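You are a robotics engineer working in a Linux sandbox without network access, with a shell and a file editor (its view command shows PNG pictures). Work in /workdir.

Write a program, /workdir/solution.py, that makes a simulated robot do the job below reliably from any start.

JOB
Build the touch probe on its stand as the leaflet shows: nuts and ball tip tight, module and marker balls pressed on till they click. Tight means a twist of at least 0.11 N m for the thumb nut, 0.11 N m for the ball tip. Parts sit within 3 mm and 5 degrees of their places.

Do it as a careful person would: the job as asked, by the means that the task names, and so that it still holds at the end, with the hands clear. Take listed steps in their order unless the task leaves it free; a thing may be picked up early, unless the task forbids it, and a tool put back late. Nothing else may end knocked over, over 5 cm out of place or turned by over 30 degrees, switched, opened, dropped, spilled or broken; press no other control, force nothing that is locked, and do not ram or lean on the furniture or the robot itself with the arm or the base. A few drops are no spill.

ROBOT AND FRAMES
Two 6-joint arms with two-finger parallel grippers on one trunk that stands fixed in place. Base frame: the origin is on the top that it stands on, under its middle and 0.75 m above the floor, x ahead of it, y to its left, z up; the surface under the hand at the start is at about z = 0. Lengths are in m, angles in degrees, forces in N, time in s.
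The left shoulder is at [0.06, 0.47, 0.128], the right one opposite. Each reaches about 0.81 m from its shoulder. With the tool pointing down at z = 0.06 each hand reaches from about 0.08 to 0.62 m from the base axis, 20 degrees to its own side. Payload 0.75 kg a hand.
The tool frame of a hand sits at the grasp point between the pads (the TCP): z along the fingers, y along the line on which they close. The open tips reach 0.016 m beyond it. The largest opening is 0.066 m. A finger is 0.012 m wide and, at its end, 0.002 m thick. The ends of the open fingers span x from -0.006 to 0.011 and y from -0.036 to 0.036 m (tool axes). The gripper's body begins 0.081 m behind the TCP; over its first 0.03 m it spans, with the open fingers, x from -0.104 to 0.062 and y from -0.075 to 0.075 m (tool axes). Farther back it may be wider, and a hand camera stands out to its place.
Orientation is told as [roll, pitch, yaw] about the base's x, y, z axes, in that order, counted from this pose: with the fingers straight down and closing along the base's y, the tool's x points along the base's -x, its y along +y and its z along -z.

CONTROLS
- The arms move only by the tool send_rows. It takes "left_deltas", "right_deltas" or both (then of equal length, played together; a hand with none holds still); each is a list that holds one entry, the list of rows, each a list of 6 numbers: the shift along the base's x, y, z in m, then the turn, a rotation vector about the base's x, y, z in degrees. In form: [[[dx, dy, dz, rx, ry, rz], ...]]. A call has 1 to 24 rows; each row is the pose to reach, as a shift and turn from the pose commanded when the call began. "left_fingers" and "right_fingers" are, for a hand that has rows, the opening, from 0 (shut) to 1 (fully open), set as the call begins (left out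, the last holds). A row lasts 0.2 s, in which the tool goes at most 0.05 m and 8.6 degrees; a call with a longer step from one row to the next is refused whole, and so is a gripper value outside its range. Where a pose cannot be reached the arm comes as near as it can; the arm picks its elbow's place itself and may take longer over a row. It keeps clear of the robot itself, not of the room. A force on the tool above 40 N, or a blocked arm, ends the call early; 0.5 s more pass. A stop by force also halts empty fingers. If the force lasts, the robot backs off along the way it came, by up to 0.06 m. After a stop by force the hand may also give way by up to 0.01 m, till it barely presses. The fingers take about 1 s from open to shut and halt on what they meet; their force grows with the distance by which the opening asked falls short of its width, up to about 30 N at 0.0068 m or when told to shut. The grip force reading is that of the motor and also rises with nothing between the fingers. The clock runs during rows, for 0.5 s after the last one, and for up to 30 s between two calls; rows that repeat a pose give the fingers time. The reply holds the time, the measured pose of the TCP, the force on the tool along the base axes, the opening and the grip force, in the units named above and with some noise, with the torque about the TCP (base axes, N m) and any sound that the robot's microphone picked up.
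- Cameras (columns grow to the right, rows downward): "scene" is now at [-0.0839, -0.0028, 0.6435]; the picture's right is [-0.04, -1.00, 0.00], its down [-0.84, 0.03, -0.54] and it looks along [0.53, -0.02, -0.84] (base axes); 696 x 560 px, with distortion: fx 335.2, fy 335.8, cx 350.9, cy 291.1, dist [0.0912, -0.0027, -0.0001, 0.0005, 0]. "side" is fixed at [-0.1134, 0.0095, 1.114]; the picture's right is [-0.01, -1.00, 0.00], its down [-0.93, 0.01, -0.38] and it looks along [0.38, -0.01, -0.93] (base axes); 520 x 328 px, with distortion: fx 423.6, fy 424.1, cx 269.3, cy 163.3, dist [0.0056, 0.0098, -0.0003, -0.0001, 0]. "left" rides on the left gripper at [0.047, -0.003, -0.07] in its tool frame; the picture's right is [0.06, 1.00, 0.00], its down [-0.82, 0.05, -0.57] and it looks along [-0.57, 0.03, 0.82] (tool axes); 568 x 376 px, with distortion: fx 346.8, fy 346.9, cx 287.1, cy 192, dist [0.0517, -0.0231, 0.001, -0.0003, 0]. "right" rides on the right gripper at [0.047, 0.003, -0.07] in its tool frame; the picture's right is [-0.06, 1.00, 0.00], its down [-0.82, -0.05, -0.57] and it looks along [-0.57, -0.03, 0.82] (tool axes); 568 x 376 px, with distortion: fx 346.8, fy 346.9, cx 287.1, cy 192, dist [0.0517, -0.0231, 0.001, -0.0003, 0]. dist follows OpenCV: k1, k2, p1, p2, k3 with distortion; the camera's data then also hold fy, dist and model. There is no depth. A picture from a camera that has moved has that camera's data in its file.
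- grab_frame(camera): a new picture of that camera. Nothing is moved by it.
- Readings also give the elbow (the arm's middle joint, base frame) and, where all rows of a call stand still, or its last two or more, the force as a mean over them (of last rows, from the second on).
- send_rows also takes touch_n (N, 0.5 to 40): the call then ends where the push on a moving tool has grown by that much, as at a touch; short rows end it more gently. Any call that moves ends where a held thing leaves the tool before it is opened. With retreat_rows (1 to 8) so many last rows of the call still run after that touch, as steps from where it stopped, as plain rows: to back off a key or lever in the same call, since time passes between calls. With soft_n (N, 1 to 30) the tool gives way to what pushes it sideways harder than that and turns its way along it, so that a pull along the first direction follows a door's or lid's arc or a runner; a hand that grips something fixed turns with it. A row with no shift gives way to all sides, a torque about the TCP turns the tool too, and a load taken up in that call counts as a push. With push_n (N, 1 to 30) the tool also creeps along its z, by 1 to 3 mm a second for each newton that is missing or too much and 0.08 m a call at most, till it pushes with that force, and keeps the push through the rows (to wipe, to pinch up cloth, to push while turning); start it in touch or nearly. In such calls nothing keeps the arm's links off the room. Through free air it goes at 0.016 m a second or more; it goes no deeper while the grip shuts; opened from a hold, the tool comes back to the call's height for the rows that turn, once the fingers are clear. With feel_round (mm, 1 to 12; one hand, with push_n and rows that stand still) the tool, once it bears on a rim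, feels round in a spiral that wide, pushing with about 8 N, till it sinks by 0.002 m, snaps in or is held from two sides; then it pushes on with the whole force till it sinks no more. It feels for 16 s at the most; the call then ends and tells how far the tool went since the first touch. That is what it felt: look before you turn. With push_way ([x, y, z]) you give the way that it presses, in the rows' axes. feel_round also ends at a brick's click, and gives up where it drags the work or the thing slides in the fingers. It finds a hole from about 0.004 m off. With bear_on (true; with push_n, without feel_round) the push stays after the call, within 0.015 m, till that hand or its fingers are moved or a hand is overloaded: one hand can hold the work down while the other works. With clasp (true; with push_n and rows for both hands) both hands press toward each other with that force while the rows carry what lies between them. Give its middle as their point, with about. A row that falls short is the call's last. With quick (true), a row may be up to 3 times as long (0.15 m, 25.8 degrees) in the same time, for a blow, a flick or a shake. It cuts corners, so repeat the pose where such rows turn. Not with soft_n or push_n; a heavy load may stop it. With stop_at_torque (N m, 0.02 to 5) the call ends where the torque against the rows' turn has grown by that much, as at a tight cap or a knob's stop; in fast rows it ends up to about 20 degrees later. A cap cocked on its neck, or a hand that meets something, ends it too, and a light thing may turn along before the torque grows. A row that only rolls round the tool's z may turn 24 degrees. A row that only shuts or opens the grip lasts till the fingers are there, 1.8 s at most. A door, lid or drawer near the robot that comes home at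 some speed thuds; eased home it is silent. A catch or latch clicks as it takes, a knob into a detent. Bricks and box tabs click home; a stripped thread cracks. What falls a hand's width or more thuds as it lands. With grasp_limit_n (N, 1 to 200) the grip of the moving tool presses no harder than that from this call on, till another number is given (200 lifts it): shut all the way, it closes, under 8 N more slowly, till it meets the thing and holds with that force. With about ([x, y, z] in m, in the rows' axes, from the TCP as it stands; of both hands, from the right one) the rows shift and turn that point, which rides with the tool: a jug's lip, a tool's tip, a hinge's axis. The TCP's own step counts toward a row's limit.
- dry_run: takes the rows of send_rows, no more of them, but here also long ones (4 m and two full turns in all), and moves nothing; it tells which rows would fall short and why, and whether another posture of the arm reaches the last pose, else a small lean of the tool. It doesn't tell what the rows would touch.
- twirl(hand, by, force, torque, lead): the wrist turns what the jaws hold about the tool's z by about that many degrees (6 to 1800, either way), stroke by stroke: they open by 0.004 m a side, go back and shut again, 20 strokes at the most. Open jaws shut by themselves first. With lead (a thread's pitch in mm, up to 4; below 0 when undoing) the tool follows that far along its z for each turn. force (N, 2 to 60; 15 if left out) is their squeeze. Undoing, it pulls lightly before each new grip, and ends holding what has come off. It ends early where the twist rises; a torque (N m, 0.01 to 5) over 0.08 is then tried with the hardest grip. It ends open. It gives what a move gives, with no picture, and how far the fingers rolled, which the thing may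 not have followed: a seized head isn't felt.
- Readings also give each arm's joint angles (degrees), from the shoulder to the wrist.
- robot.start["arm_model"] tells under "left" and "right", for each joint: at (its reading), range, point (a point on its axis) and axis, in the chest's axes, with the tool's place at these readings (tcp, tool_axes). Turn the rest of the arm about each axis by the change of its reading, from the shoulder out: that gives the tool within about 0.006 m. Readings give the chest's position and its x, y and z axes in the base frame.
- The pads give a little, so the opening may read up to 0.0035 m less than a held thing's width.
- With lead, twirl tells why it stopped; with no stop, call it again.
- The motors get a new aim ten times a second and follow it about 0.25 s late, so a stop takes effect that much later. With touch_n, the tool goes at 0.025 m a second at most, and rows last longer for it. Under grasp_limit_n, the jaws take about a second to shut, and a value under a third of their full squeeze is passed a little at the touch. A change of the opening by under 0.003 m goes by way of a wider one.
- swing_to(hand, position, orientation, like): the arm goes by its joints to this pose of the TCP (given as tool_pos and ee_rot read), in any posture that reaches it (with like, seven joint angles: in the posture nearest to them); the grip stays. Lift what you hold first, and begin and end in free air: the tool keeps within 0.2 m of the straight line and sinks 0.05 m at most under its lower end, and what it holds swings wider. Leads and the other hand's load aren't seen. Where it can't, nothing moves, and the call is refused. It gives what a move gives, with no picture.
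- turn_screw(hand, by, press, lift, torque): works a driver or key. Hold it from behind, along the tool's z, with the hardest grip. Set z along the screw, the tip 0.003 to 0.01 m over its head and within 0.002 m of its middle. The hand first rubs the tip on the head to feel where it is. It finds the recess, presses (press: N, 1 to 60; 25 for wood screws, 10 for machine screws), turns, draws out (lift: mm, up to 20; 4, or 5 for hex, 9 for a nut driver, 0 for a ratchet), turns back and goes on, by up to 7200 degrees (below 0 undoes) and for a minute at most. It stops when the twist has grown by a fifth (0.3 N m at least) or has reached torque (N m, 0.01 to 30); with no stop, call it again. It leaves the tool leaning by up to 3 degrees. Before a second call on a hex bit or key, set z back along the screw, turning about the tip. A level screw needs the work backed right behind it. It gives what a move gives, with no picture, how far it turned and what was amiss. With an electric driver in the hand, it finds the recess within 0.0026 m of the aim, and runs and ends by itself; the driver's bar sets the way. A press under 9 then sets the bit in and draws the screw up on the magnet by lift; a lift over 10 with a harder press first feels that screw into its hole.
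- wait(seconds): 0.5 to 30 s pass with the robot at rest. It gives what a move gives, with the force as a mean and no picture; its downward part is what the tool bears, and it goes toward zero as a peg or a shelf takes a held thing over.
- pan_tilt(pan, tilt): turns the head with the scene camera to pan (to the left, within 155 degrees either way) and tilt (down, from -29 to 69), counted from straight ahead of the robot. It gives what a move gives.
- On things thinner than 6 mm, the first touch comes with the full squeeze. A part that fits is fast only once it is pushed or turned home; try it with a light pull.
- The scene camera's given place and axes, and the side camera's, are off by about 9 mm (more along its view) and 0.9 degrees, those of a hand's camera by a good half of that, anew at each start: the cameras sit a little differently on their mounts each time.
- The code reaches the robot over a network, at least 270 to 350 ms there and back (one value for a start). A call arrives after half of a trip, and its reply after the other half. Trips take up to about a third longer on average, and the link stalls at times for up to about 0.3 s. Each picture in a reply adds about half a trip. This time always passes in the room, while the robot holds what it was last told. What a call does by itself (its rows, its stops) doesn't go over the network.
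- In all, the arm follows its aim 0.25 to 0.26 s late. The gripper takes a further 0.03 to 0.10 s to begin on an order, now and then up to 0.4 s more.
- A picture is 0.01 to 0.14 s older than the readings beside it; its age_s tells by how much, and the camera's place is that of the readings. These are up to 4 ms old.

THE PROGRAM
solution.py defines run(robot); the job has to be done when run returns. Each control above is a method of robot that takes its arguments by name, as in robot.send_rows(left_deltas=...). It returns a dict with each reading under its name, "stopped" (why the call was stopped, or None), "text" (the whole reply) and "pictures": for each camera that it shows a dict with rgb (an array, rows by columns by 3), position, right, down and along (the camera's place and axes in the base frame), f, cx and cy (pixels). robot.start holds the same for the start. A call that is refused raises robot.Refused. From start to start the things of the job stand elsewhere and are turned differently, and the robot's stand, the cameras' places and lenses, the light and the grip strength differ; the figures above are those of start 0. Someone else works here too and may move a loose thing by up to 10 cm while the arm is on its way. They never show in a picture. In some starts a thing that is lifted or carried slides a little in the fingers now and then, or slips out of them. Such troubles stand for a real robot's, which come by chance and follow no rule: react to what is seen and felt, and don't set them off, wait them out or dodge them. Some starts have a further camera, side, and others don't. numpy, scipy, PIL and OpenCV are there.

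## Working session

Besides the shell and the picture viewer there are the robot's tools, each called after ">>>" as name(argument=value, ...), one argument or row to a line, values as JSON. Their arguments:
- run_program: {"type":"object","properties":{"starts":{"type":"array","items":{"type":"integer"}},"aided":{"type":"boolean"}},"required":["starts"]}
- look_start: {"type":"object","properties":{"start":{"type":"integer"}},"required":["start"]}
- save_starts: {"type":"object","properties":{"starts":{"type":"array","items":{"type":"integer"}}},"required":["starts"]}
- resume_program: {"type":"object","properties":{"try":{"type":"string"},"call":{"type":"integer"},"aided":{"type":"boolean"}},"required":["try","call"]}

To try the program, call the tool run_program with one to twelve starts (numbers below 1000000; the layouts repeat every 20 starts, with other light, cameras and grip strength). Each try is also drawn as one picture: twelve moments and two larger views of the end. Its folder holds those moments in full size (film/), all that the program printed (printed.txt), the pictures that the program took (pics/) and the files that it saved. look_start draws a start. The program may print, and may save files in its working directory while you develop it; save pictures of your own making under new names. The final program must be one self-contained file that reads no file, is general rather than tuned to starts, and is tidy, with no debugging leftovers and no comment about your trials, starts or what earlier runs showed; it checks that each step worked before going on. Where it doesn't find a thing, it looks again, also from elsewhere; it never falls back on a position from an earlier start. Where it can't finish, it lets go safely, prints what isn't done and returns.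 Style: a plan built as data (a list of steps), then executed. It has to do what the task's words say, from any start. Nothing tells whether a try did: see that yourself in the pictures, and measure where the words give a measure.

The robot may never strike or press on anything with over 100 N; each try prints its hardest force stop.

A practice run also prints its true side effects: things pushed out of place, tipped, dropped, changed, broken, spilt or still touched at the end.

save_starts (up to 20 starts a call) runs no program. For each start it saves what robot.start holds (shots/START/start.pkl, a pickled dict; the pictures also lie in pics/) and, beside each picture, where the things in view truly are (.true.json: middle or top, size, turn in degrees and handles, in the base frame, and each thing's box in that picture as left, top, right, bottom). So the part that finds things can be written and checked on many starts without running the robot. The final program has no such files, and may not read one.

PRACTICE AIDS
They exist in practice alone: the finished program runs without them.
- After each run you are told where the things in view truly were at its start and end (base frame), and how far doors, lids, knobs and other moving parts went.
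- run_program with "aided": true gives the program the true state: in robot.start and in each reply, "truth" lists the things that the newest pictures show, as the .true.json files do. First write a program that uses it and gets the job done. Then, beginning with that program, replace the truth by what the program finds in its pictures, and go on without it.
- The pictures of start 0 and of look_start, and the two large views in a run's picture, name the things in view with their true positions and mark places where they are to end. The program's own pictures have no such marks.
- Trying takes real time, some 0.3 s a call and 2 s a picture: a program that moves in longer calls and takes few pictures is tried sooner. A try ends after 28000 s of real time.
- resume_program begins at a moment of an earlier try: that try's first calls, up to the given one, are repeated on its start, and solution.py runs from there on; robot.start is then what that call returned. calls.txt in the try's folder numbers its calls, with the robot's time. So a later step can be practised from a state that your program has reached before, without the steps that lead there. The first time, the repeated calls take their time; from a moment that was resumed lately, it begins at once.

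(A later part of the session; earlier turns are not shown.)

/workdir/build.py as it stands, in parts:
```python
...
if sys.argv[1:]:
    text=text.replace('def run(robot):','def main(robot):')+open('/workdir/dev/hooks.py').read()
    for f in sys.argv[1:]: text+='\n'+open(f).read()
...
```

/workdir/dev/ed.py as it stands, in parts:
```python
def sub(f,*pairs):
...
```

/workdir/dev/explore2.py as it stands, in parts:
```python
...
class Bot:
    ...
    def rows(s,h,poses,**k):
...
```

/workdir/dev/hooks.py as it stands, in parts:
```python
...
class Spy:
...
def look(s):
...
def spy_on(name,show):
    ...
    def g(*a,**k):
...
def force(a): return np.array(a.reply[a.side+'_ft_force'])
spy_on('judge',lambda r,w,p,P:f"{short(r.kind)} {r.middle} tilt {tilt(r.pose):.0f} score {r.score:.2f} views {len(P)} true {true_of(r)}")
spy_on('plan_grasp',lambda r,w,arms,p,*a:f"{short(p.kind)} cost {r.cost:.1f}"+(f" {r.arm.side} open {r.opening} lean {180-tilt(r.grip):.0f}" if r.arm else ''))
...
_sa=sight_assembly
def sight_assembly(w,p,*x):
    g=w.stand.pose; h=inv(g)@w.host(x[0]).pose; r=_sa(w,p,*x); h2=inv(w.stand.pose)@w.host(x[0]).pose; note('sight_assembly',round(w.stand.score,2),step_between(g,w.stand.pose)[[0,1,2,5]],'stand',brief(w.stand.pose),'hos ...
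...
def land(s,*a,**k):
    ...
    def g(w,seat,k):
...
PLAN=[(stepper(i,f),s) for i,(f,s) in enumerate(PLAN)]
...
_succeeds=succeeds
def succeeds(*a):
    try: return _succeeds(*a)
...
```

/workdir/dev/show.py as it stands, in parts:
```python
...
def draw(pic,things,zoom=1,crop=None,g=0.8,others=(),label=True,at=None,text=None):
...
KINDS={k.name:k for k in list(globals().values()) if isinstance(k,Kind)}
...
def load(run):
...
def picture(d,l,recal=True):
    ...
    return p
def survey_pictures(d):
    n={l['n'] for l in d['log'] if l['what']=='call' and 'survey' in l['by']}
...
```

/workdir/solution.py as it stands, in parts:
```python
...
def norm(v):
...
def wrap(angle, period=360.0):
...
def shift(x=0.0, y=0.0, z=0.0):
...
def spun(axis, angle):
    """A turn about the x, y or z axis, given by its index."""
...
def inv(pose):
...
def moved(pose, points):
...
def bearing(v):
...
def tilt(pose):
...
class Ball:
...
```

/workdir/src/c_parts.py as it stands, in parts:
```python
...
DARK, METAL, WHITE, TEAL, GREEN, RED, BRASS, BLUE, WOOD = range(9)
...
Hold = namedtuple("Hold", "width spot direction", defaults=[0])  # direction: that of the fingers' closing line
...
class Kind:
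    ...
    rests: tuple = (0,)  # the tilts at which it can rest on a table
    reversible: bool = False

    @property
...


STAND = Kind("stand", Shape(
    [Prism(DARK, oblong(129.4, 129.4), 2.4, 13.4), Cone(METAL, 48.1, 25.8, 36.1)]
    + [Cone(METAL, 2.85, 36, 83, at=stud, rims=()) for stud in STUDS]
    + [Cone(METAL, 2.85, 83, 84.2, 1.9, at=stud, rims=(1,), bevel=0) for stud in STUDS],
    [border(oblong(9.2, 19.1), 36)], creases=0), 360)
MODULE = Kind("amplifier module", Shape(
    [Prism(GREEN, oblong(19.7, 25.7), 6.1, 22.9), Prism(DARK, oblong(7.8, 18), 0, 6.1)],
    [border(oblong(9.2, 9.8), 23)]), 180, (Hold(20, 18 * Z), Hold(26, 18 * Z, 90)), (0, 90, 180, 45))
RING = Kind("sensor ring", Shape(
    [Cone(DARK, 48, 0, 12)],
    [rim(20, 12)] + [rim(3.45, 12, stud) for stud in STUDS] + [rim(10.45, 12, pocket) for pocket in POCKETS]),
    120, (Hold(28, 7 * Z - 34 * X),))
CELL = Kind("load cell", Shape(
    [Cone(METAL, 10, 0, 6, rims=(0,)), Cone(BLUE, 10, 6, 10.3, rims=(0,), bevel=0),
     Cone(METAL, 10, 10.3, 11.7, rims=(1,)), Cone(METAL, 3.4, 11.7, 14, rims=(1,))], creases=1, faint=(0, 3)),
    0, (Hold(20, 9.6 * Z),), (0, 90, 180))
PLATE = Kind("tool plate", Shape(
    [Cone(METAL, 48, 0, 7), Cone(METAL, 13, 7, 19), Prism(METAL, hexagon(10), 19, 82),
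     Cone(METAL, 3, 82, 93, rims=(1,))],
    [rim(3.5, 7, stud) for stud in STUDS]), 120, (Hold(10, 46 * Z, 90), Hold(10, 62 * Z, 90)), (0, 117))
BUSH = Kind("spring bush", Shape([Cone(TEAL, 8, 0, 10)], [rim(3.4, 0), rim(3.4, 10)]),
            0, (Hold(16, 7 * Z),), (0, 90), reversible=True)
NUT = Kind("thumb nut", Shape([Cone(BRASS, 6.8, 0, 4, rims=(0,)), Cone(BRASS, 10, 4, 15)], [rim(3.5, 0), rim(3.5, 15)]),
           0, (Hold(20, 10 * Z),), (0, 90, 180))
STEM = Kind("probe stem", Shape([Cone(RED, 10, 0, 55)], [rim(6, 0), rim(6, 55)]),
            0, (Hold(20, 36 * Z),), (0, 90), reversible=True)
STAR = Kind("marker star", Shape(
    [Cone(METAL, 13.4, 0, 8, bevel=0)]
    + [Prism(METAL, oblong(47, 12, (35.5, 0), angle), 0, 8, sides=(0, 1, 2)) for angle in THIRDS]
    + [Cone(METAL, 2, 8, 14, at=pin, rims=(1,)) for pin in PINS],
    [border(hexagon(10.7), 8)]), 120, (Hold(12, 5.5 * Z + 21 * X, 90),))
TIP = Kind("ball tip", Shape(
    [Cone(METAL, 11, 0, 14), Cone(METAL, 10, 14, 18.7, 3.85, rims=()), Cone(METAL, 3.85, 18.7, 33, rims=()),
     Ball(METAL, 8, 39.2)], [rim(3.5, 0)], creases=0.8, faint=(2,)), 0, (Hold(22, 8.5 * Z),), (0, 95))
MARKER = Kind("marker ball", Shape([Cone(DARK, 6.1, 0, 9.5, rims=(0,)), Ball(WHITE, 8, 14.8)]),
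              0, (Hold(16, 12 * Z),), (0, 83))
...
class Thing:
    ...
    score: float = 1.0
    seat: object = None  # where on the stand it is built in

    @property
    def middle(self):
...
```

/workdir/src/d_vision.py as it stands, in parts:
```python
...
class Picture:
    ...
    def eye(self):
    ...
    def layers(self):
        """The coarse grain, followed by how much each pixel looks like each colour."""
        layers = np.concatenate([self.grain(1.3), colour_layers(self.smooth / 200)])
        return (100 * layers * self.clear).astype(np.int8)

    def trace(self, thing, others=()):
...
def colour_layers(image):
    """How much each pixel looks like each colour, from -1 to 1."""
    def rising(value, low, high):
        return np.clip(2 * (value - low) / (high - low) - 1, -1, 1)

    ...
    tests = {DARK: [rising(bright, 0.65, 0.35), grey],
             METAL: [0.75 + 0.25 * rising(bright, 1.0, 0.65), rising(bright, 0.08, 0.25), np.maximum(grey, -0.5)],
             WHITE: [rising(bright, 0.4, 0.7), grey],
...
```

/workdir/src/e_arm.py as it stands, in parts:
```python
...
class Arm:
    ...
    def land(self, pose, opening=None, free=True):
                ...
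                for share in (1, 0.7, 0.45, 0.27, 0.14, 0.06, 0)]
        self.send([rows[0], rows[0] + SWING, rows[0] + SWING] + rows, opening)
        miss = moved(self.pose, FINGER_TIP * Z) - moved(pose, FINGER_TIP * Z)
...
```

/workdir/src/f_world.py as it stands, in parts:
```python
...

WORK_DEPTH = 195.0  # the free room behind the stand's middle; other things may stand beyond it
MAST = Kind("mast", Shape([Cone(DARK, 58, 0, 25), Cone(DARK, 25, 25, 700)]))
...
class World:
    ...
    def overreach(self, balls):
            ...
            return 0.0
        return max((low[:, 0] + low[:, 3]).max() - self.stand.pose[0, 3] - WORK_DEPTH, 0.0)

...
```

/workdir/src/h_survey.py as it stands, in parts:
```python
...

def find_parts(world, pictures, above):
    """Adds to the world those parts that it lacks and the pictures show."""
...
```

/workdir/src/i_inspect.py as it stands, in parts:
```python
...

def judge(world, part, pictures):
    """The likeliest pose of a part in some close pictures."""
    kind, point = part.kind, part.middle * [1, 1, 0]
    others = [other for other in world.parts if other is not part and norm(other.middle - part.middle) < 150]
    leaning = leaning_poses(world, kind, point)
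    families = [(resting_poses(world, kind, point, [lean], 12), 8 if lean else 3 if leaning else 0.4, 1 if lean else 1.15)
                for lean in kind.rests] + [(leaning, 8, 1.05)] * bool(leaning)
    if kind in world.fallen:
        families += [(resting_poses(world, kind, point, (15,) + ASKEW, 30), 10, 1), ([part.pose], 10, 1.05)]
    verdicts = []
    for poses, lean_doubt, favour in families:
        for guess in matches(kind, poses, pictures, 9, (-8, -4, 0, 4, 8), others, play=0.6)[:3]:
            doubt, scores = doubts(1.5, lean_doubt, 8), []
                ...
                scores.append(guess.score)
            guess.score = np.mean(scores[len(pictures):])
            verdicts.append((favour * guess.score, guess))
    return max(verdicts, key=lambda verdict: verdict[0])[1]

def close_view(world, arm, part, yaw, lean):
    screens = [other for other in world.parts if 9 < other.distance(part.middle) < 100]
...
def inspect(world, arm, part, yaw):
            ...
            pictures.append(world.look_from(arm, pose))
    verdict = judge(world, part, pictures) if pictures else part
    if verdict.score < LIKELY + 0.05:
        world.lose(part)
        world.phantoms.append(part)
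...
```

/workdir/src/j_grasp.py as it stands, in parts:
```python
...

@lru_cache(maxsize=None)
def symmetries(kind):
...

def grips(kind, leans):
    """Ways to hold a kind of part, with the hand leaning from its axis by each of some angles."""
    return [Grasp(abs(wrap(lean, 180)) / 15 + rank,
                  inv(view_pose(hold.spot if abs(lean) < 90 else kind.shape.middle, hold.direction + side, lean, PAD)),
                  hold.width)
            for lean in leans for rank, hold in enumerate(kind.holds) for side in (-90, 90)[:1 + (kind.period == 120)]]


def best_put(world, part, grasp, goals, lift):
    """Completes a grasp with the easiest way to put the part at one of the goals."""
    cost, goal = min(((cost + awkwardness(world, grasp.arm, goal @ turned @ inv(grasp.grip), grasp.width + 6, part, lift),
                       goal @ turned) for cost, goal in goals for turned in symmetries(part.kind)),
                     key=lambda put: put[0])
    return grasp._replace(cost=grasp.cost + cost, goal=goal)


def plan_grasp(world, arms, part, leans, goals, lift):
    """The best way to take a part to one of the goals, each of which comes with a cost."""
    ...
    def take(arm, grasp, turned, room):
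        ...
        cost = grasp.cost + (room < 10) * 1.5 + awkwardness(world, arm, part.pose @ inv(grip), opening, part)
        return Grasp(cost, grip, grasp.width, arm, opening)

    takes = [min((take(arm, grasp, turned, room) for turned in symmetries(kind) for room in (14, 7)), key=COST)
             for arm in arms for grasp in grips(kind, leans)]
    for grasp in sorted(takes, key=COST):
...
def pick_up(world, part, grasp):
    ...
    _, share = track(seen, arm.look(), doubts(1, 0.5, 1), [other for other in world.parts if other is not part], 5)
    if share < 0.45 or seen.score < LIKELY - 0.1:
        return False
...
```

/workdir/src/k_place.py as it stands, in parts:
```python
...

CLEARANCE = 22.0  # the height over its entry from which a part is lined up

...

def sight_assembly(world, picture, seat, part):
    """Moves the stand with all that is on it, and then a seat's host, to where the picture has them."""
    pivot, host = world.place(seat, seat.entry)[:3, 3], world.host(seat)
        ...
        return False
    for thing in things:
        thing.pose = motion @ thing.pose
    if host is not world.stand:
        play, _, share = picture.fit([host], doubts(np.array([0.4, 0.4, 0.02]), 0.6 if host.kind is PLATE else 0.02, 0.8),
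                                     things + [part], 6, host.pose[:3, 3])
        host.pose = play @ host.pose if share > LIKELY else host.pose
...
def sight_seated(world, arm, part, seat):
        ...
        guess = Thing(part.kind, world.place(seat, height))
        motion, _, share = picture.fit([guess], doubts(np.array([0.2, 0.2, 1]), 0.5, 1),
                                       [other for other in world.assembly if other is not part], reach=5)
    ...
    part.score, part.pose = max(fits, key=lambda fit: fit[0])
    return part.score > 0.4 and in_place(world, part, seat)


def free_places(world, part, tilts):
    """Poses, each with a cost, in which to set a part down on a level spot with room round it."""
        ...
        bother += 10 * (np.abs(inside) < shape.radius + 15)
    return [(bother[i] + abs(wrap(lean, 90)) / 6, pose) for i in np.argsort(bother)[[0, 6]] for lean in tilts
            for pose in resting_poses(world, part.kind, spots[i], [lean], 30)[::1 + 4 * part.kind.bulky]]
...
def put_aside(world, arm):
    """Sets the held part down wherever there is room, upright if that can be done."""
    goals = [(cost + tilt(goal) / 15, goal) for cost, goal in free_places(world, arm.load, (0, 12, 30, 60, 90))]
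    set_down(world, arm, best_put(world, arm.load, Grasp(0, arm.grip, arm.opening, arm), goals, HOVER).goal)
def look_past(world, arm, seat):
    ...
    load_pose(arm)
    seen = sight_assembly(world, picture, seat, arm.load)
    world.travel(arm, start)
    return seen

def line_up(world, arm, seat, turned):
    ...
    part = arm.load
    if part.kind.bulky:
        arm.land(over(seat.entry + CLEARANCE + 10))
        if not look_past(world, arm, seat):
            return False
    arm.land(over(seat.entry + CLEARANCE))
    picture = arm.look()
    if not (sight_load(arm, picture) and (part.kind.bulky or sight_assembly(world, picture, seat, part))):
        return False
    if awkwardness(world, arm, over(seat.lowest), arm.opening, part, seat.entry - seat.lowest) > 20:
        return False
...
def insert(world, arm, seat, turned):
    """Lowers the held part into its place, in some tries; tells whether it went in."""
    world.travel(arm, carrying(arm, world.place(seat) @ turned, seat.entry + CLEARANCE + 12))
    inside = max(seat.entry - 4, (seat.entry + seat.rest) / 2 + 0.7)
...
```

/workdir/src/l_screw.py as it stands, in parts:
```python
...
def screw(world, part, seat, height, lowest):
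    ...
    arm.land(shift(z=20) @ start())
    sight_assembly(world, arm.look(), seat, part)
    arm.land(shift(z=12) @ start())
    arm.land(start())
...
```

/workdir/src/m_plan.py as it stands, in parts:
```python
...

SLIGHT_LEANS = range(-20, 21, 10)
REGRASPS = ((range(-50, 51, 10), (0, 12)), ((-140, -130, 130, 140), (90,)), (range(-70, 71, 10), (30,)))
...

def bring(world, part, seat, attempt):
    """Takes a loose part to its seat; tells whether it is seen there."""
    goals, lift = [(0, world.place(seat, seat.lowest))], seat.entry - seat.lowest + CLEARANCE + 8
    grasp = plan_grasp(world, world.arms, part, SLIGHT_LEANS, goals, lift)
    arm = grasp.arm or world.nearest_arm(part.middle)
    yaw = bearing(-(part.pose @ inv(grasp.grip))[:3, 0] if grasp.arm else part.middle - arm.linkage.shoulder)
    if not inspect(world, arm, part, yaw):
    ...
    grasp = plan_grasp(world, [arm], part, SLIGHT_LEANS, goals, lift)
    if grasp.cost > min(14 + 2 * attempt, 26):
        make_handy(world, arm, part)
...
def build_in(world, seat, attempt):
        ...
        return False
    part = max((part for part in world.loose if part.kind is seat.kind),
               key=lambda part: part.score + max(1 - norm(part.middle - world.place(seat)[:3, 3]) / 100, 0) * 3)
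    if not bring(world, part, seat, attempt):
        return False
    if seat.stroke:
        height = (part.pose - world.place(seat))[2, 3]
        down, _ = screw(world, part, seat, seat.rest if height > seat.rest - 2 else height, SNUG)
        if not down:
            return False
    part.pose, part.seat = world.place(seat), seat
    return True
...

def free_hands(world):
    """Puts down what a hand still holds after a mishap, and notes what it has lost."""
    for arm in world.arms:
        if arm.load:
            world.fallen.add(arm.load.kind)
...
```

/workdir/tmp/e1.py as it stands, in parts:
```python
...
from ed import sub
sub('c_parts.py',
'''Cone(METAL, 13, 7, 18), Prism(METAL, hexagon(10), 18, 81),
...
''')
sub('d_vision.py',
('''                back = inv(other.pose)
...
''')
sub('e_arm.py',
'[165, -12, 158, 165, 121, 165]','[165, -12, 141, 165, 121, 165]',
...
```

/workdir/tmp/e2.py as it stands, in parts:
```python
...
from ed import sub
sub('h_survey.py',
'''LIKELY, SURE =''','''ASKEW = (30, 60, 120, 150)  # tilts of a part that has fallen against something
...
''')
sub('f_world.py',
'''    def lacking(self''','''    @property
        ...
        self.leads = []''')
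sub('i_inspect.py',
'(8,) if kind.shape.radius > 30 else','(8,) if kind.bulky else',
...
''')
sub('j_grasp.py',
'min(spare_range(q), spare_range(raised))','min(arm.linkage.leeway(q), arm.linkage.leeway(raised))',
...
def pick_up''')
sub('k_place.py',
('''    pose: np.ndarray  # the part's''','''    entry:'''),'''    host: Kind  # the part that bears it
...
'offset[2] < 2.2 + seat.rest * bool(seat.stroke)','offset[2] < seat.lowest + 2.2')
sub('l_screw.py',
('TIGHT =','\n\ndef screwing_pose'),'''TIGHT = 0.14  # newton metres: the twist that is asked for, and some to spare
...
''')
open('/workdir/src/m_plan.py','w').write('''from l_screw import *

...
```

View /workdir/tmp/b.png

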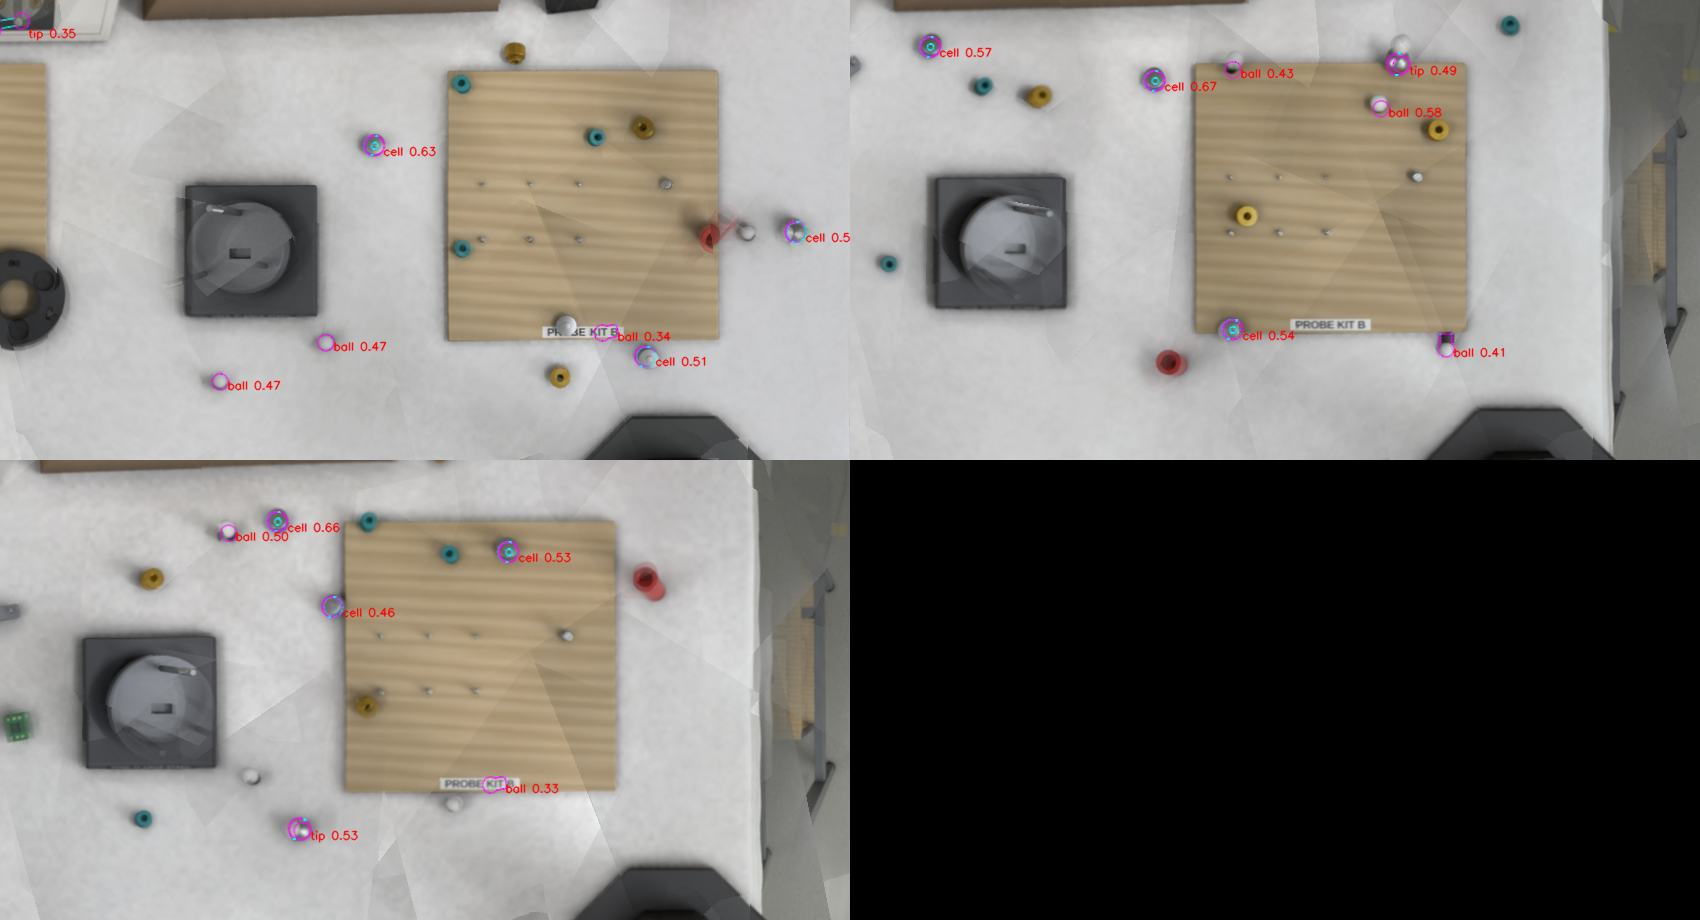

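```bash
cd /workdir && python dev/v_miss.py 026_start67:ball:348,-548 026_start67:cell:255,-366 026_start67:tip:348,-594 026_start76:ball:264,-51 026_start76:ball:236,-253 026_start76:plate:232,475 026_start65:tip:420,-105:95 026_start68:star:465,235 026_start65:plate:400,222 026_start68:plate:420,498; python - <<'E'
import sys; sys.path.insert(0,'/workdir/dev')
from show import *
d=load('026_start68'); print([p.kind.name.split()[-1] for p in d['w'].parts])
E
```

```text
026_start67:ball:348,-548 [ 346.44 -547.22   11.4 ] 0.35 peak 40 [ 347. -541.    0.] 200 views 4
026_start67:cell:255,-366 [ 255.   -366.88   15.  ] 0.46 peak 9 [ 254. -372.    0.] 200 views 6
026_start67:tip:348,-594 [ 349.47 -592.53   19.6 ] 0.5 peak 7 [ 353. -596.    0.] 200 views 3
026_start76:ball:264,-51 [264.88 -52.75  11.4 ] 0.42 peak 64 [262. -45.   0.] 200 views 5
026_start76:ball:236,-253 [ 233.67 -253.     11.4 ] 0.42 peak 43 [ 242. -261.    0.] 200 views 4
026_start76:plate:232,475 [231.26 472.79  54.5 ] 0.58 peak 36 [233. 481.   0.] 200 views 3
026_start65:tip:420,-105:95 [414.   -93.67   6.12] 0.37 peak 39 [421. -97.   0.] 200 views 6
026_start68:star:465,235 [479.   235.74  15.  ] 0.33 peak 49 [486. 237.   0.] 200 views 6
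026_start65:plate:400,222 [401.56 221.22  50.5 ] 0.45 peak 89 [406. 232.   0.] 200 views 5
026_start68:plate:420,498 [424.9 495.2  54.5] 0.53 peak 78 [425. 505.   0.] 200 views 5
['stand', 'ring', 'star', 'stem', 'bush', 'bush', 'bush', 'nut', 'nut', 'nut', 'module', 'cell', 'ball', 'cell', 'cell', 'tip', 'ball', 'ball']
```

View /workdir/tmp/a.png

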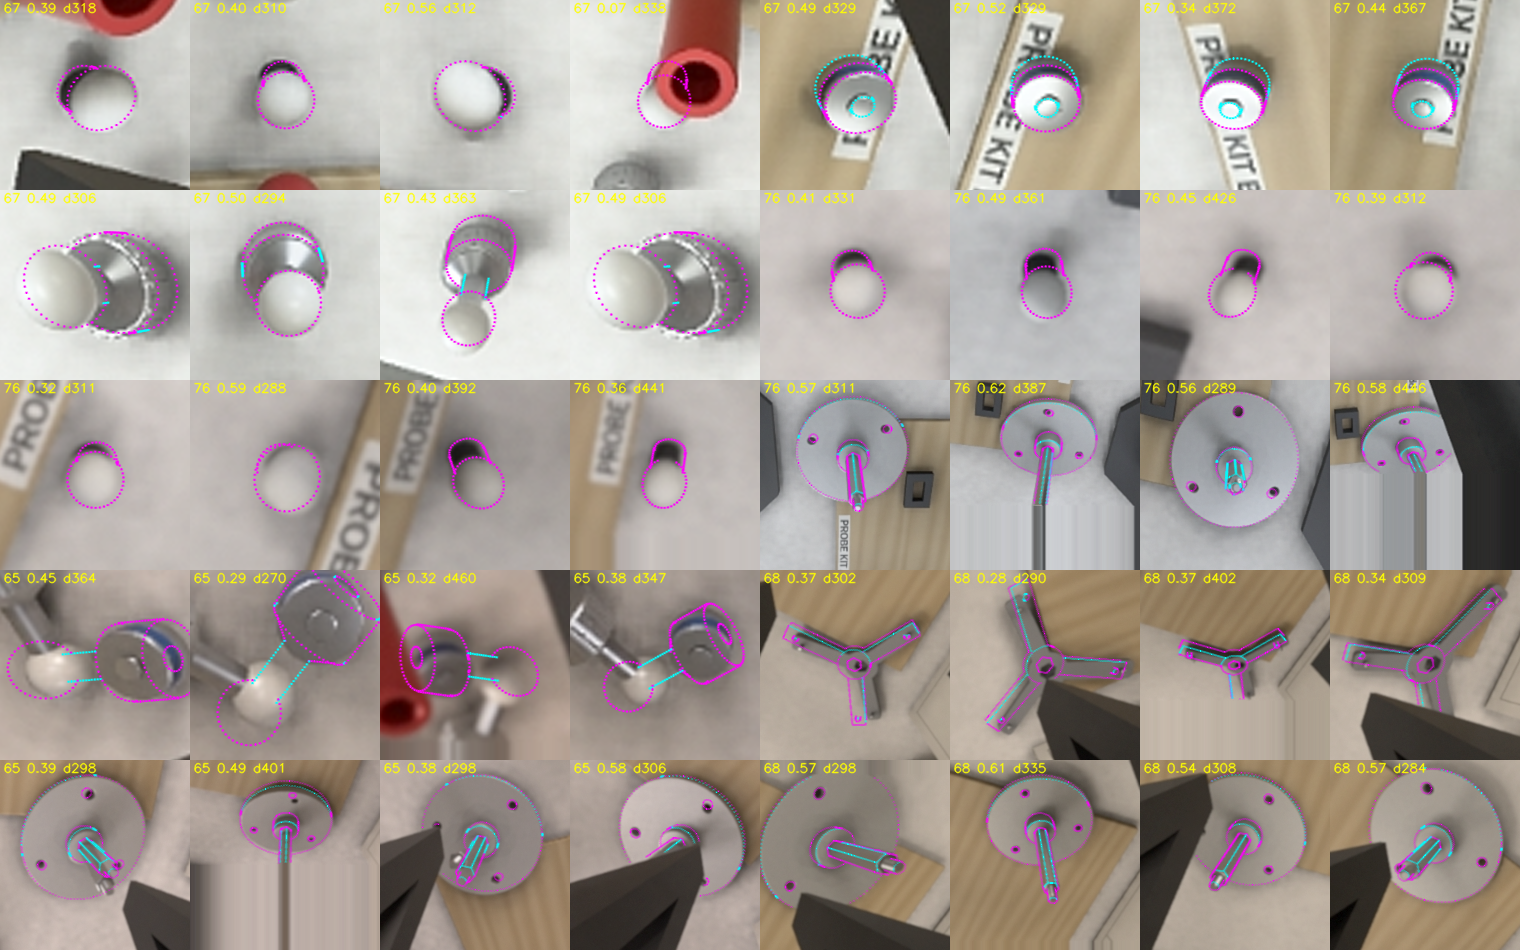

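```bash
cd /workdir && cat > tmp/e3.py <<'E'
import sys; sys.path.insert(0,'/workdir/dev')
from ed import sub
sub('c_parts.py',
'Ball(METAL, 8, 39.2)','Ball(WHITE, 8, 39.2)',
'''    reversible: bool = False
''','''    steady: int = 12  # the tilt from which it is sure to fall back on its foot
    reversible: bool = False
''',
'120, (Hold(28, 7 * Z - 34 * X),))','120, (Hold(28, 7 * Z - 34 * X),), (0, 180), 65)',
'(Hold(20, 9.6 * Z),), (0, 90, 180))','(Hold(20, 9.6 * Z),), (0, 90, 180), 30)',
'(0, 117))','(0, 117), 50)',
'(Hold(16, 7 * Z),), (0, 90), reversible','(Hold(16, 7 * Z),), (0, 90), 30, reversible',
'(Hold(20, 10 * Z),), (0, 90, 180))','(Hold(20, 10 * Z),), (0, 90, 180), 22)',
'21 * X, 90),))','21 * X, 90),), (0, 180), 65)',
'(0, 95))','(0, 95), 22)',
'''    seat: object = None  # where on the stand it is built in
''','''    seat: object = None  # where on the stand it is built in
    tries: int = 0  # how often a hand has gone for it
''')
sub('d_vision.py',
'''        layers = np.concatenate([self.grain(1.3), colour_layers(self.smooth / 200)])
        return (100 * layers * self.clear).astype(np.int8)
''','''        return np.concatenate([(100 * self.grain(1.3)).astype(np.int8), colour_layers(self.smooth / 200)]) * (self.clear > 0)
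''',
'from -1 to 1."""','from -100 to 100."""',
'np.clip(2 * (value - low) / (high - low) - 1, -1, 1)','np.clip(200 * (value - low) / (high - low) - 100, -100, 100).astype(np.int8)',
'0.75 + 0.25 * rising(bright, 1.0, 0.65)','75 + rising(bright, 1.0, 0.65) // 4','np.maximum(grey, -0.5)','np.maximum(grey, -50)')
sub('e_arm.py',
'self.send([rows[0], rows[0] + SWING, rows[0] + SWING] + rows, opening)','self.send(rows[:1] * (1 if self.push < TOUCH - 1 else 4) + [rows[0] + SWING] * 2 + rows, opening)')
sub('f_world.py',
'''        return max((low[:, 0] + low[:, 3]).max() - self.stand.pose[0, 3] - WORK_DEPTH, 0.0)''',
'''        depths = low[:, 0] + low[:, 3] - self.stand.pose[0, 3]
        return max((depths - np.interp(low[:, 2], *WORK_DEPTHS)).max(), 0.0)''',
'''WORK_DEPTH = 195.0  # the free room behind the stand's middle; other things may stand beyond it''',
'''WORK_DEPTHS = (20, 110), (195, 218)  # heights, and the free room behind the stand's middle at each''')
sub('h_survey.py',
('def find_parts','def survey'),'''def plausibility(world, thing):
    """A factor for a match's score, by how likely a part is to be found so."""
    fallen, lean = thing.kind in world.fallen, tilt(thing.pose)
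    mistaken = sum(thing.kind is phantom.kind and norm(thing.middle - phantom.middle) < 20 for phantom in world.phantoms)
    return ((1 if lean < 10 else 0.92 if fallen or lean < 100 else 0.7) * 0.85 ** min(mistaken, 3)
            * (0.9 if world.overreach(np.r_[thing.middle, 0][None]) else 1))


def find_parts(world, pictures, above):
    """Adds to the world those parts that it lacks and the pictures show."""
    def places(kind, thorough):
        if kind in SIGNAL_COLOURS:
            layer = above.layers[SIGNAL_COLOURS[kind] + 2].astype(np.float32)
            points = peaks(layer - cv2.morphologyEx(layer, cv2.MORPH_OPEN, np.ones((41, 41))), 30, 16)
        else:
            points = peaks(odd, 0.15, 200) if thorough or not kind.bulky else []
        points = [point for point in points if world.overreach(np.r_[point, 0][None]) < 90
                  and min(thing.distance(point + 10 * Z) for thing in world.parts + world.fixtures[:3]) > 3]
        return points + [thing.middle * [1, 1, 0] for thing in (large_things(world, above, kind) if kind.bulky else [])]

    def on_stand(kind):
        """Places on the stand and close beside it."""
        across = np.arange(-4, 5) * 1.6 * reach(kind)
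        grid = np.array(list(itertools.product(across, across, [0])))
        return moved(world.stand.pose, grid[norm(grid) < 80 + kind.shape.size]) * [1, 1, 0]

    def reach(kind):
        return np.clip(0.8 * kind.shape.size, 13, 20)

    def recognise(kind, point, tilts):
        views = best_views(world, pictures, point, 0.8 * kind.shape.radius, 4)
        if len(views) < 2:
            return []
        near = [other for other in world.parts if norm((other.middle - point)[:2]) < 150]
        poses = resting_poses(world, kind, point, tilts, 20 if len(tilts) < 4 else 30)
        found = matches(kind, poses[::1 + 4 * (kind in (RING, PLATE))], views, reach(kind), (-8, -4, 0, 4, 8), near, 0.8)
        for thing in found[:10]:
            thing.score *= plausibility(world, thing)
        return sorted(found[:10], key=lambda thing: -thing.score)[:4]

    def candidates(kind, thorough):
        tilts = kind.rests if thorough and (kind in world.fallen or not kind.bulky) else [0]
        found = [thing for point in places(kind, thorough) for thing in recognise(kind, point, tilts)]
        if thorough and kind in world.fallen:
            found += [thing for point in on_stand(kind) for thing in recognise(kind, point, kind.rests + ASKEW)]
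        return found

    odd = table_map(pictures, [oddness(picture) for picture in pictures], 13, 2)[0]
    for thorough in (False, True):
        for kinds in ((RING, PLATE, STAR), SIGNAL_COLOURS, LOOK_ALIKES):
            found = [thing for kind in kinds if world.lacking(kind) for thing in candidates(kind, thorough)]
            for thing in sorted(found, key=lambda thing: -thing.score):
                if thing.score > (LIKELY if thorough else SURE) and world.lacking(thing.kind) \\
                        and not overlaps(thing, world.loose) and not overlaps(thing, world.assembly, 0):
                    world.parts.append(thing)


''',
'ASKEW =','LOOK_ALIKES = (TIP, CELL, MARKER)\nASKEW =')
sub('i_inspect.py',
('''    families = [(resting''','''    verdicts = []'''),'''    families = [(resting_poses(world, kind, point, [lean], 12), 8 if lean else 3 if leaning else 0.4, 1 if lean else 1.15)
                for lean in kind.rests] + [(leaning, 8, 1.05)] * bool(leaning)
    if kind is MODULE or part.tries > 1:
        families.append((resting_poses(world, kind, point, [12], 45), 8, 1.05))
    if kind in world.fallen or part.tries > 2:
        families += [(resting_poses(world, kind, point, ASKEW, 30), 10, 1), ([part.pose], 10, 1.05)]
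''',
'''            guess.score = np.mean(scores[len(pictures):])
''','''            guess.score = np.mean(scores[len(pictures):]) * (0.7 if guess.bottom < -6 else 1)
''',
'''    if verdict.score < LIKELY + 0.05:
''','''    if verdict.score < LIKELY + 0.05 or (pictures and mistaken(world, part, verdict.score, pictures)):
''',
'def close_view','''def mistaken(world, part, score, pictures):
    """Whether a part turns out to be one of another kind, which is then noted there."""
    if part.kind in LOOK_ALIKES and score < SURE + 0.05:
        rival = max((judge(world, part, pictures, kind) for kind in LOOK_ALIKES if kind is not part.kind), key=SCORE)
        if rival.score > score + 0.08:
            if not world.lacking(rival.kind):
                for doubted in sorted((other for other in world.loose if other.kind is rival.kind), key=SCORE)[:1]:
                    world.parts.remove(doubted)
            world.parts += [rival] * bool(world.lacking(rival.kind))
            return True
    return False


def close_view''',
'''def judge(world, part, pictures):
    """The likeliest pose of a part in some close pictures."""
    kind, point = part.kind, part.middle * [1, 1, 0]
''','''def judge(world, part, pictures, kind):
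    """The likeliest pose of a kind of thing in a part's place, from some close pictures."""
    point = part.middle * [1, 1, 0]
''',
'judge(world, part, pictures) if','judge(world, part, pictures, part.kind) if')
sub('d_vision.py','Trace = ','SCORE = attrgetter("score")\nTrace = ')
sub('j_grasp.py',
'@lru_cache','''def fouling(part, pose, opening):
    """How badly the hand would meet the part itself, other than with the fingertips, on its way to a pose."""
    balls = hand_balls(round(opening))
    balls = balls[balls[:, 2] < -3]
    way = (pose, shift(z=20) @ pose, shift(z=45) @ pose, pose @ shift(z=-HOVER))
    gap = (part.distance(np.array([moved(stop, balls[:, :3]) for stop in way])) - balls[:, 3]).min()
    return 4 * np.exp(-max(gap, -8) / 1.5)


@lru_cache''',
('def grips(','def best_put'),'''def grips(kind, leans):
    """Ways to hold a kind of part, with the hand leaning from its axis by each of some angles."""
    def spot(hold, lean):
        return hold.spot if abs(lean) < 90 else np.where(Z, kind.shape.middle, hold.spot)

    return [Grasp(abs(wrap(lean, 180)) / 15 + rank, inv(view_pose(spot(hold, lean), hold.direction + side, lean, PAD)),
                  hold.width)
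            for lean in leans for rank, hold in enumerate(kind.holds) for side in (-90, 90)[:1 + (kind.period == 120)]]


def end_grips(kind):
    """Ways to hold a lying part by its two ends."""
    return [Grasp(0, inv(shift(*kind.shape.middle) @ spun(0, 90) @ view_pose((0, 0, 0), 0, lean, PAD)), kind.shape.height)
            for lean in range(0, kind.period or 1, 30)]


''',
'def plan_grasp(world, arms, part, leans, goals, lift):','def plan_grasp(world, arms, part, ways, goals, lift):',
'for grasp in grips(kind, leans)]','for grasp in ways]',
'''        return Grasp(cost, grip, grasp.width, arm, opening)
''','''        if cost < 40:
            cost += fouling(part, part.pose @ inv(grip), opening)
        return Grasp(cost, grip, grasp.width, arm, min(opening, WIDEST))
''',
'if share < 0.45 or','if share < max(0.5 - 0.05 * part.tries, 0.3) or')
sub('k_place.py',
('def sight_assembly','''    for thing in things:'''),'''def sight_assembly(world, picture, seat, others=()):
    """Moves the stand with all that is on it, and then a seat's host, to where the picture has them."""
    def fit(start, slack, reach):
        guesses, doubt = [Thing(one.kind, start @ one.pose) for one in things], doubts([slack, slack, 0.7], 0.1, slack / 2)
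        change, _, fitting = picture.fit(guesses, doubt, others, reach, moved(start, pivot))
        return fitting, change @ start

    pivot, stand, host = world.place(seat, seat.entry)[:3, 3], world.stand, world.host(seat)
    things = [part for part in world.assembly if part not in others]
    fits = [fit(np.eye(4), slack, reach) for slack, reach in ((1, 5), (3, 14), (6, 28))]
    if max(share for share, _ in fits) < SURE + 0.05:
        turns = [stand.pose @ spun(2, yaw) for yaw in range(-30, 31, 4)]
        fits += [fit(guess.pose @ inv(stand.pose), 3, 12)
                 for guess in matches(STAND, turns, [picture], 0.35 * norm(picture.eye - pivot), others=others)[:4]]
    stand.score, motion = next(one for one in fits if one[0] > max(share for share, _ in fits) - 0.06)
    if stand.score < SEEN:
        return False
''',
'doubts(np.array([0.4, 0.4, 0.02]), 0.6 if host.kind is PLATE else 0.02, 0.8),\n                                     things + [part],','doubts([0.4, 0.4, 0.02], 0.6 if host.kind is PLATE else 0.02, 0.8),\n                                     [*things, *others],',
'if host is not world.stand:','if host is not stand:',
'doubts(np.array([0.2, 0.2, 1]), 0.5, 1)','doubts([0.2, 0.2, 1], 0.5, 1)',
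'part.score > 0.4 and','part.score > SEEN and',
'''    sight_assembly(world, picture, seat, part)
''','''    sight_assembly(world, picture, seat, [part])
''','seat, arm.load)','seat, [arm.load])','sight_assembly(world, picture, seat, part))','sight_assembly(world, picture, seat, [part]))',
'CLEARANCE = ','SEEN = 0.4  # the share of a thing\'s edges that has to fit\nCLEARANCE = ',
'abs(wrap(lean, 90)) / 6','lean % 90 / 6',
'''    world.travel(arm, start)
''','''    world.travel(arm, shift(z=10) @ start)
''',
'''    if part.kind.bulky:
        arm.land(over(seat.entry + CLEARANCE + 10))
        if not look_past(world, arm, seat):
            return False
''','''    if part.kind.bulky:
        arm.land(over(seat.entry + CLEARANCE + 10))
        if not look_past(world, arm, seat):
            return False
        arm.land(over(seat.entry + CLEARANCE + 10))
''',
'over(seat.lowest), arm.opening, part, seat.entry - seat.lowest) > 20','over(seat.lowest + 1.5), arm.opening, part, seat.entry - seat.lowest) > 20',
'seat.entry + CLEARANCE + 12))','seat.entry + CLEARANCE + 12 + 10 * seat.kind.bulky))')
sub('l_screw.py','''    sight_assembly(world, arm.look(), seat, part)
    arm.land''','''    sight_assembly(world, arm.look(), seat, [part])
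    arm.land''','seat, part)\n    let_go','seat, [part])\n    let_go')
sub('m_plan.py',
('SLIGHT_LEANS =','def bring'),'''ATTEMPTS = 24


def make_handy(world, arm, part):
    """Puts a part down elsewhere, or turned, where it will be easier to take."""
    kind = part.kind
    ways = [(grips(kind, range(-130, 131, 10) if kind.bulky else range(-60, 61, 10)), steady_tilts(kind))]
    if not kind.bulky:
        ways += [(grips(kind, (-140, -130, 130, 140)) if tilt(part.pose) > 125 else end_grips(kind), (90,))]
    grasps = [plan_grasp(world, [arm], part, held, free_places(world, part, tilts), HOVER) for held, tilts in ways]
    grasp = grasps[0] if grasps[0].cost < min(grasps[-1].cost + 15, HOPELESS) else grasps[-1]
    if grasp.cost < HOPELESS and pick_up(world, part, grasp):
        set_down(world, arm, grasp.goal)


''',
'''    grasp = plan_grasp(world, world.arms, part, SLIGHT_LEANS''','''    ways = grips(part.kind, range(-20, 21, 10))
    grasp = plan_grasp(world, world.arms, part, ways''',
'part, SLIGHT_LEANS, goals','part, ways, goals',
'''    arm = grasp.arm or world.nearest_arm(part.middle)
''','''    arm = grasp.arm if grasp.cost < HOPELESS else world.nearest_arm(part.middle + world.whim(60) * Y)
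''',
'[:3, 0] if grasp.arm else','[:3, 0] if arm is grasp.arm else',
'min(14 + 2 * attempt, 26)','min(13 + 2 * part.tries, 24)',
'def bring(world, part, seat, attempt):','def bring(world, part, seat):',
('''    part = max((part for part in world.loose''','''    if seat.stroke:'''),'''    part = max((part for part in world.loose if part.kind is seat.kind),
               key=lambda part: part.score - 0.1 * part.tries + (norm((part.middle - world.stand.middle)[:2]) < 60))
    part.tries += 1
    if part.tries > 6:
        world.lose(part)
        world.phantoms.append(part)
        return False
    if not bring(world, part, seat):
        return False
''',
'''        free_hands(world)
''','''        free_hands(world)
        if world.stand.score < SEEN and not find_assembly(world, seat):
            return False
''',
'def succeeds','''def find_assembly(world, seat):
    """Looks for the stand from farther off."""
    arm = world.nearest_arm(world.stand.middle + world.whim(100) * Y)
    yaw = bearing(world.stand.middle - arm.linkage.shoulder) + world.whim(70)
    return any(sight_assembly(world, picture, seat) for picture in world.look_at(arm, world.stand.middle, 300, yaw, 10))


def succeeds''')
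sub('j_grasp.py','Grasp = ','HOPELESS = 38  # the cost of a grasp that is sure to run into something\nGrasp = ','if cost < 40:','if cost < HOPELESS:')
sub('k_place.py','def free_places','''def steady_tilts(kind):
    return [lean for lean in (0, 12, 22, 30, 50, 65) if lean <= kind.steady]


def free_places''',
'free_places(world, arm.load, (0, 12, 30, 60, 90))','free_places(world, arm.load, (0, 12, 30, 50, 65, 90))')
sub('/workdir/dev/hooks.py',"spy_on('judge',lambda r,w,p,P:","spy_on('judge',lambda r,w,p,P,k:")
E
python tmp/e3.py && cat > dev/check.py <<'E'
import ast,builtins
src=open('/workdir/solution.py').read(); t=ast.parse(src); defined=set(dir(builtins))
for n in ast.walk(t):
    if isinstance(n,(ast.FunctionDef,ast.ClassDef)): defined.add(n.name)
    elif isinstance(n,ast.Name) and isinstance(n.ctx,ast.Store): defined.add(n.id)
    elif isinstance(n,ast.arg): defined.add(n.arg)
    elif isinstance(n,ast.alias): defined.add((n.asname or n.name).split('.')[0])
    elif isinstance(n,ast.ExceptHandler): defined.add(n.name)
print('undefined',{n.id for n in ast.walk(t) if isinstance(n,ast.Name)}-defined)
E
cat > dev/m_top.py <<'E'
# short plan: plate straight on the flange, then the top parts
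_P=list(PLAN)
_P[5][1].pose=shift(z=36); _P[5][1].entry=48
_co=carry_out
def carry_out(w,plan): _co(w,[_P[5]]+[p for p in _P if p[1].kind in(STEM,STAR,TIP,MARKER)])
E
cat > dev/t_detect.py <<'E'
import sys,resource; sys.path.insert(0,'/workdir/dev')
from show import *
for run in sorted(sum([glob.glob('/workdir/runs/'+a+'*') for a in sys.argv[1:]],[])):
    if not os.path.exists(run+'/data.pkl'): continue
    run=run.split('/')[-1]; d=load(run); w=d['w']; w.parts=w.parts[:1]; P=survey_pictures(d)
    st=[l for l in d['log'] if l['what']=='step']
    if st: w.stand.pose=st[0]['world']['parts'][0][1]
    t0=time.process_time(); above=overview(P); find_boards(w,P,above); find_parts(w,P,above)
    tr=[(t['name'],1000*np.array(t['centre']),t['tilt']) for t in d['start']['truth']]; out=[]
    for p in w.loose:
        e,tl=min([(norm((c-p.middle)[:2]),tl) for n,c,tl in tr if n==p.kind.name]+[(999,0)])
        if p.kind is MARKER: out.append(f"M{p.score:.2f}{'L' if tilt(p.pose)>5 else ''}({p.middle[0]:.0f},{p.middle[1]:.0f})")
        elif e>25 or p.score<.42 or abs(tl-tilt(p.pose))>40: out.append(f"{p.kind.name.split()[-1]} {p.score:.2f} t{tilt(p.pose):.0f}/{tl}"+(f" WRONG {p.middle.round()}" if e>25 else ''))
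    print(run[-2:],f"L{int(run.split('start')[-1])%20} {time.process_time()-t0:.0f}s {resource.getrusage(0).ru_maxrss//1000}MB",[k.name for k in KIT if w.lacking(k)] or '',' '.join(sorted(out)),flush=True)
    cv2.imwrite(f'/workdir/tmp/det_{run}.png',draw(above,w.parts+w.boards+w.fixtures[3:],g=1)[20:560]); del P,above,d
E
python build.py dev/m_top.py && python dev/check.py && (python dev/t_detect.py 026_start67 026_start65 > tmp/d1.txt 2>&1 & python dev/t_detect.py 026_start68 026_start76 > tmp/d2.txt 2>&1; wait; cat tmp/d1.txt tmp/d2.txt)
cat >> dev/show.py <<'E'
def world_at(d,n):
    """the world as it was at the last step that began at or before call n"""
    w=d['w']; K=dict(KINDS,**{k.name:k for k in PEGS}); s=[l for l in d['log'] if l['what']=='step' and l['n']<=n][-1]['world']
    w.parts=[Thing(K[k],p,sc,None if b is None else PLAN[min(b,len(PLAN)-1)][1]) for k,p,sc,b in s['parts']]; w.stand=w.parts[0]
    w.boards=[Thing(K[k],p) for k,p in s['boards']]; w.fixtures=w.fixtures[:3]+[Thing(K[k],p) for k,p in s['extra']]
    return w
def pictures(d,a,b): return [picture(d,l) for l in d['looks'] if a<l['n']<=b]
E
python - <<'E'
import sys; sys.path.insert(0,'/workdir/dev')
from show import *
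import m_plan
def fake(w,p,g): print('  grasp',round(g.cost,1),g.arm.side,'lean',round(180-tilt(g.grip)),'width',g.width,'goal',g.goal[:3,3].round(),round(tilt(g.goal)))
m_plan.pick_up=fake
for run,a,b,kind in (('026_start68',107,111,MODULE),('026_start79',262,266,PLATE),('026_start75',107,111,MODULE),('026_start67',192,197,CELL)):
    d=load(run); w=world_at(d,a); P=pictures(d,a,b); t0=time.time()
    part=min([p for p in w.loose if p.kind is kind],key=lambda p:norm(p.middle-P[0].eye)); v=judge(w,part,P,kind); part.pose=v.pose
    print(run,v.middle,round(tilt(v.pose)),round(v.score,2),mistaken(w,part,v.score,P),round(time.time()-t0)); t0=time.time()
    make_handy(w,P[0].arm,part); print('  time',round(time.time()-t0))
E
```

```text
2003 lines
undefined set()
65 L5 65s 395MB ['ball tip'] M0.45(396,-21) M0.46(283,-139) M0.56(215,-376)
67 L7 64s 432MB  M0.45(347,-547) M0.47(199,-19) M0.47(238,-125)
68 L8 62s 385MB  M0.38L(236,-396) M0.43(511,-181) M0.58(472,-329)
76 L16 53s 422MB  M0.41(234,-253) M0.42(264,-53) M0.50(508,-27)
026_start68 [329.94 310.09  21.6 ] 0 0.59 False 1
  grasp 3.4 left lean 0 width 20 goal [230. 203.   0.] 0
  time 0
026_start79 [431.16   8.49  26.45] 116 0.57 False 3
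  time 0
026_start75 [209.91 341.68   8.4 ] 90 0.65 False 2
  grasp 9.4 left lean 90 width 22.9 goal [139.  35.  10.] 90
  time 0
026_start67 [ 348.08 -594.22    3.06] 178 0.46 True 1
  grasp 25.4 right lean 140 width 20 goal [ 384. -201.   10.] 90
  time 0
```

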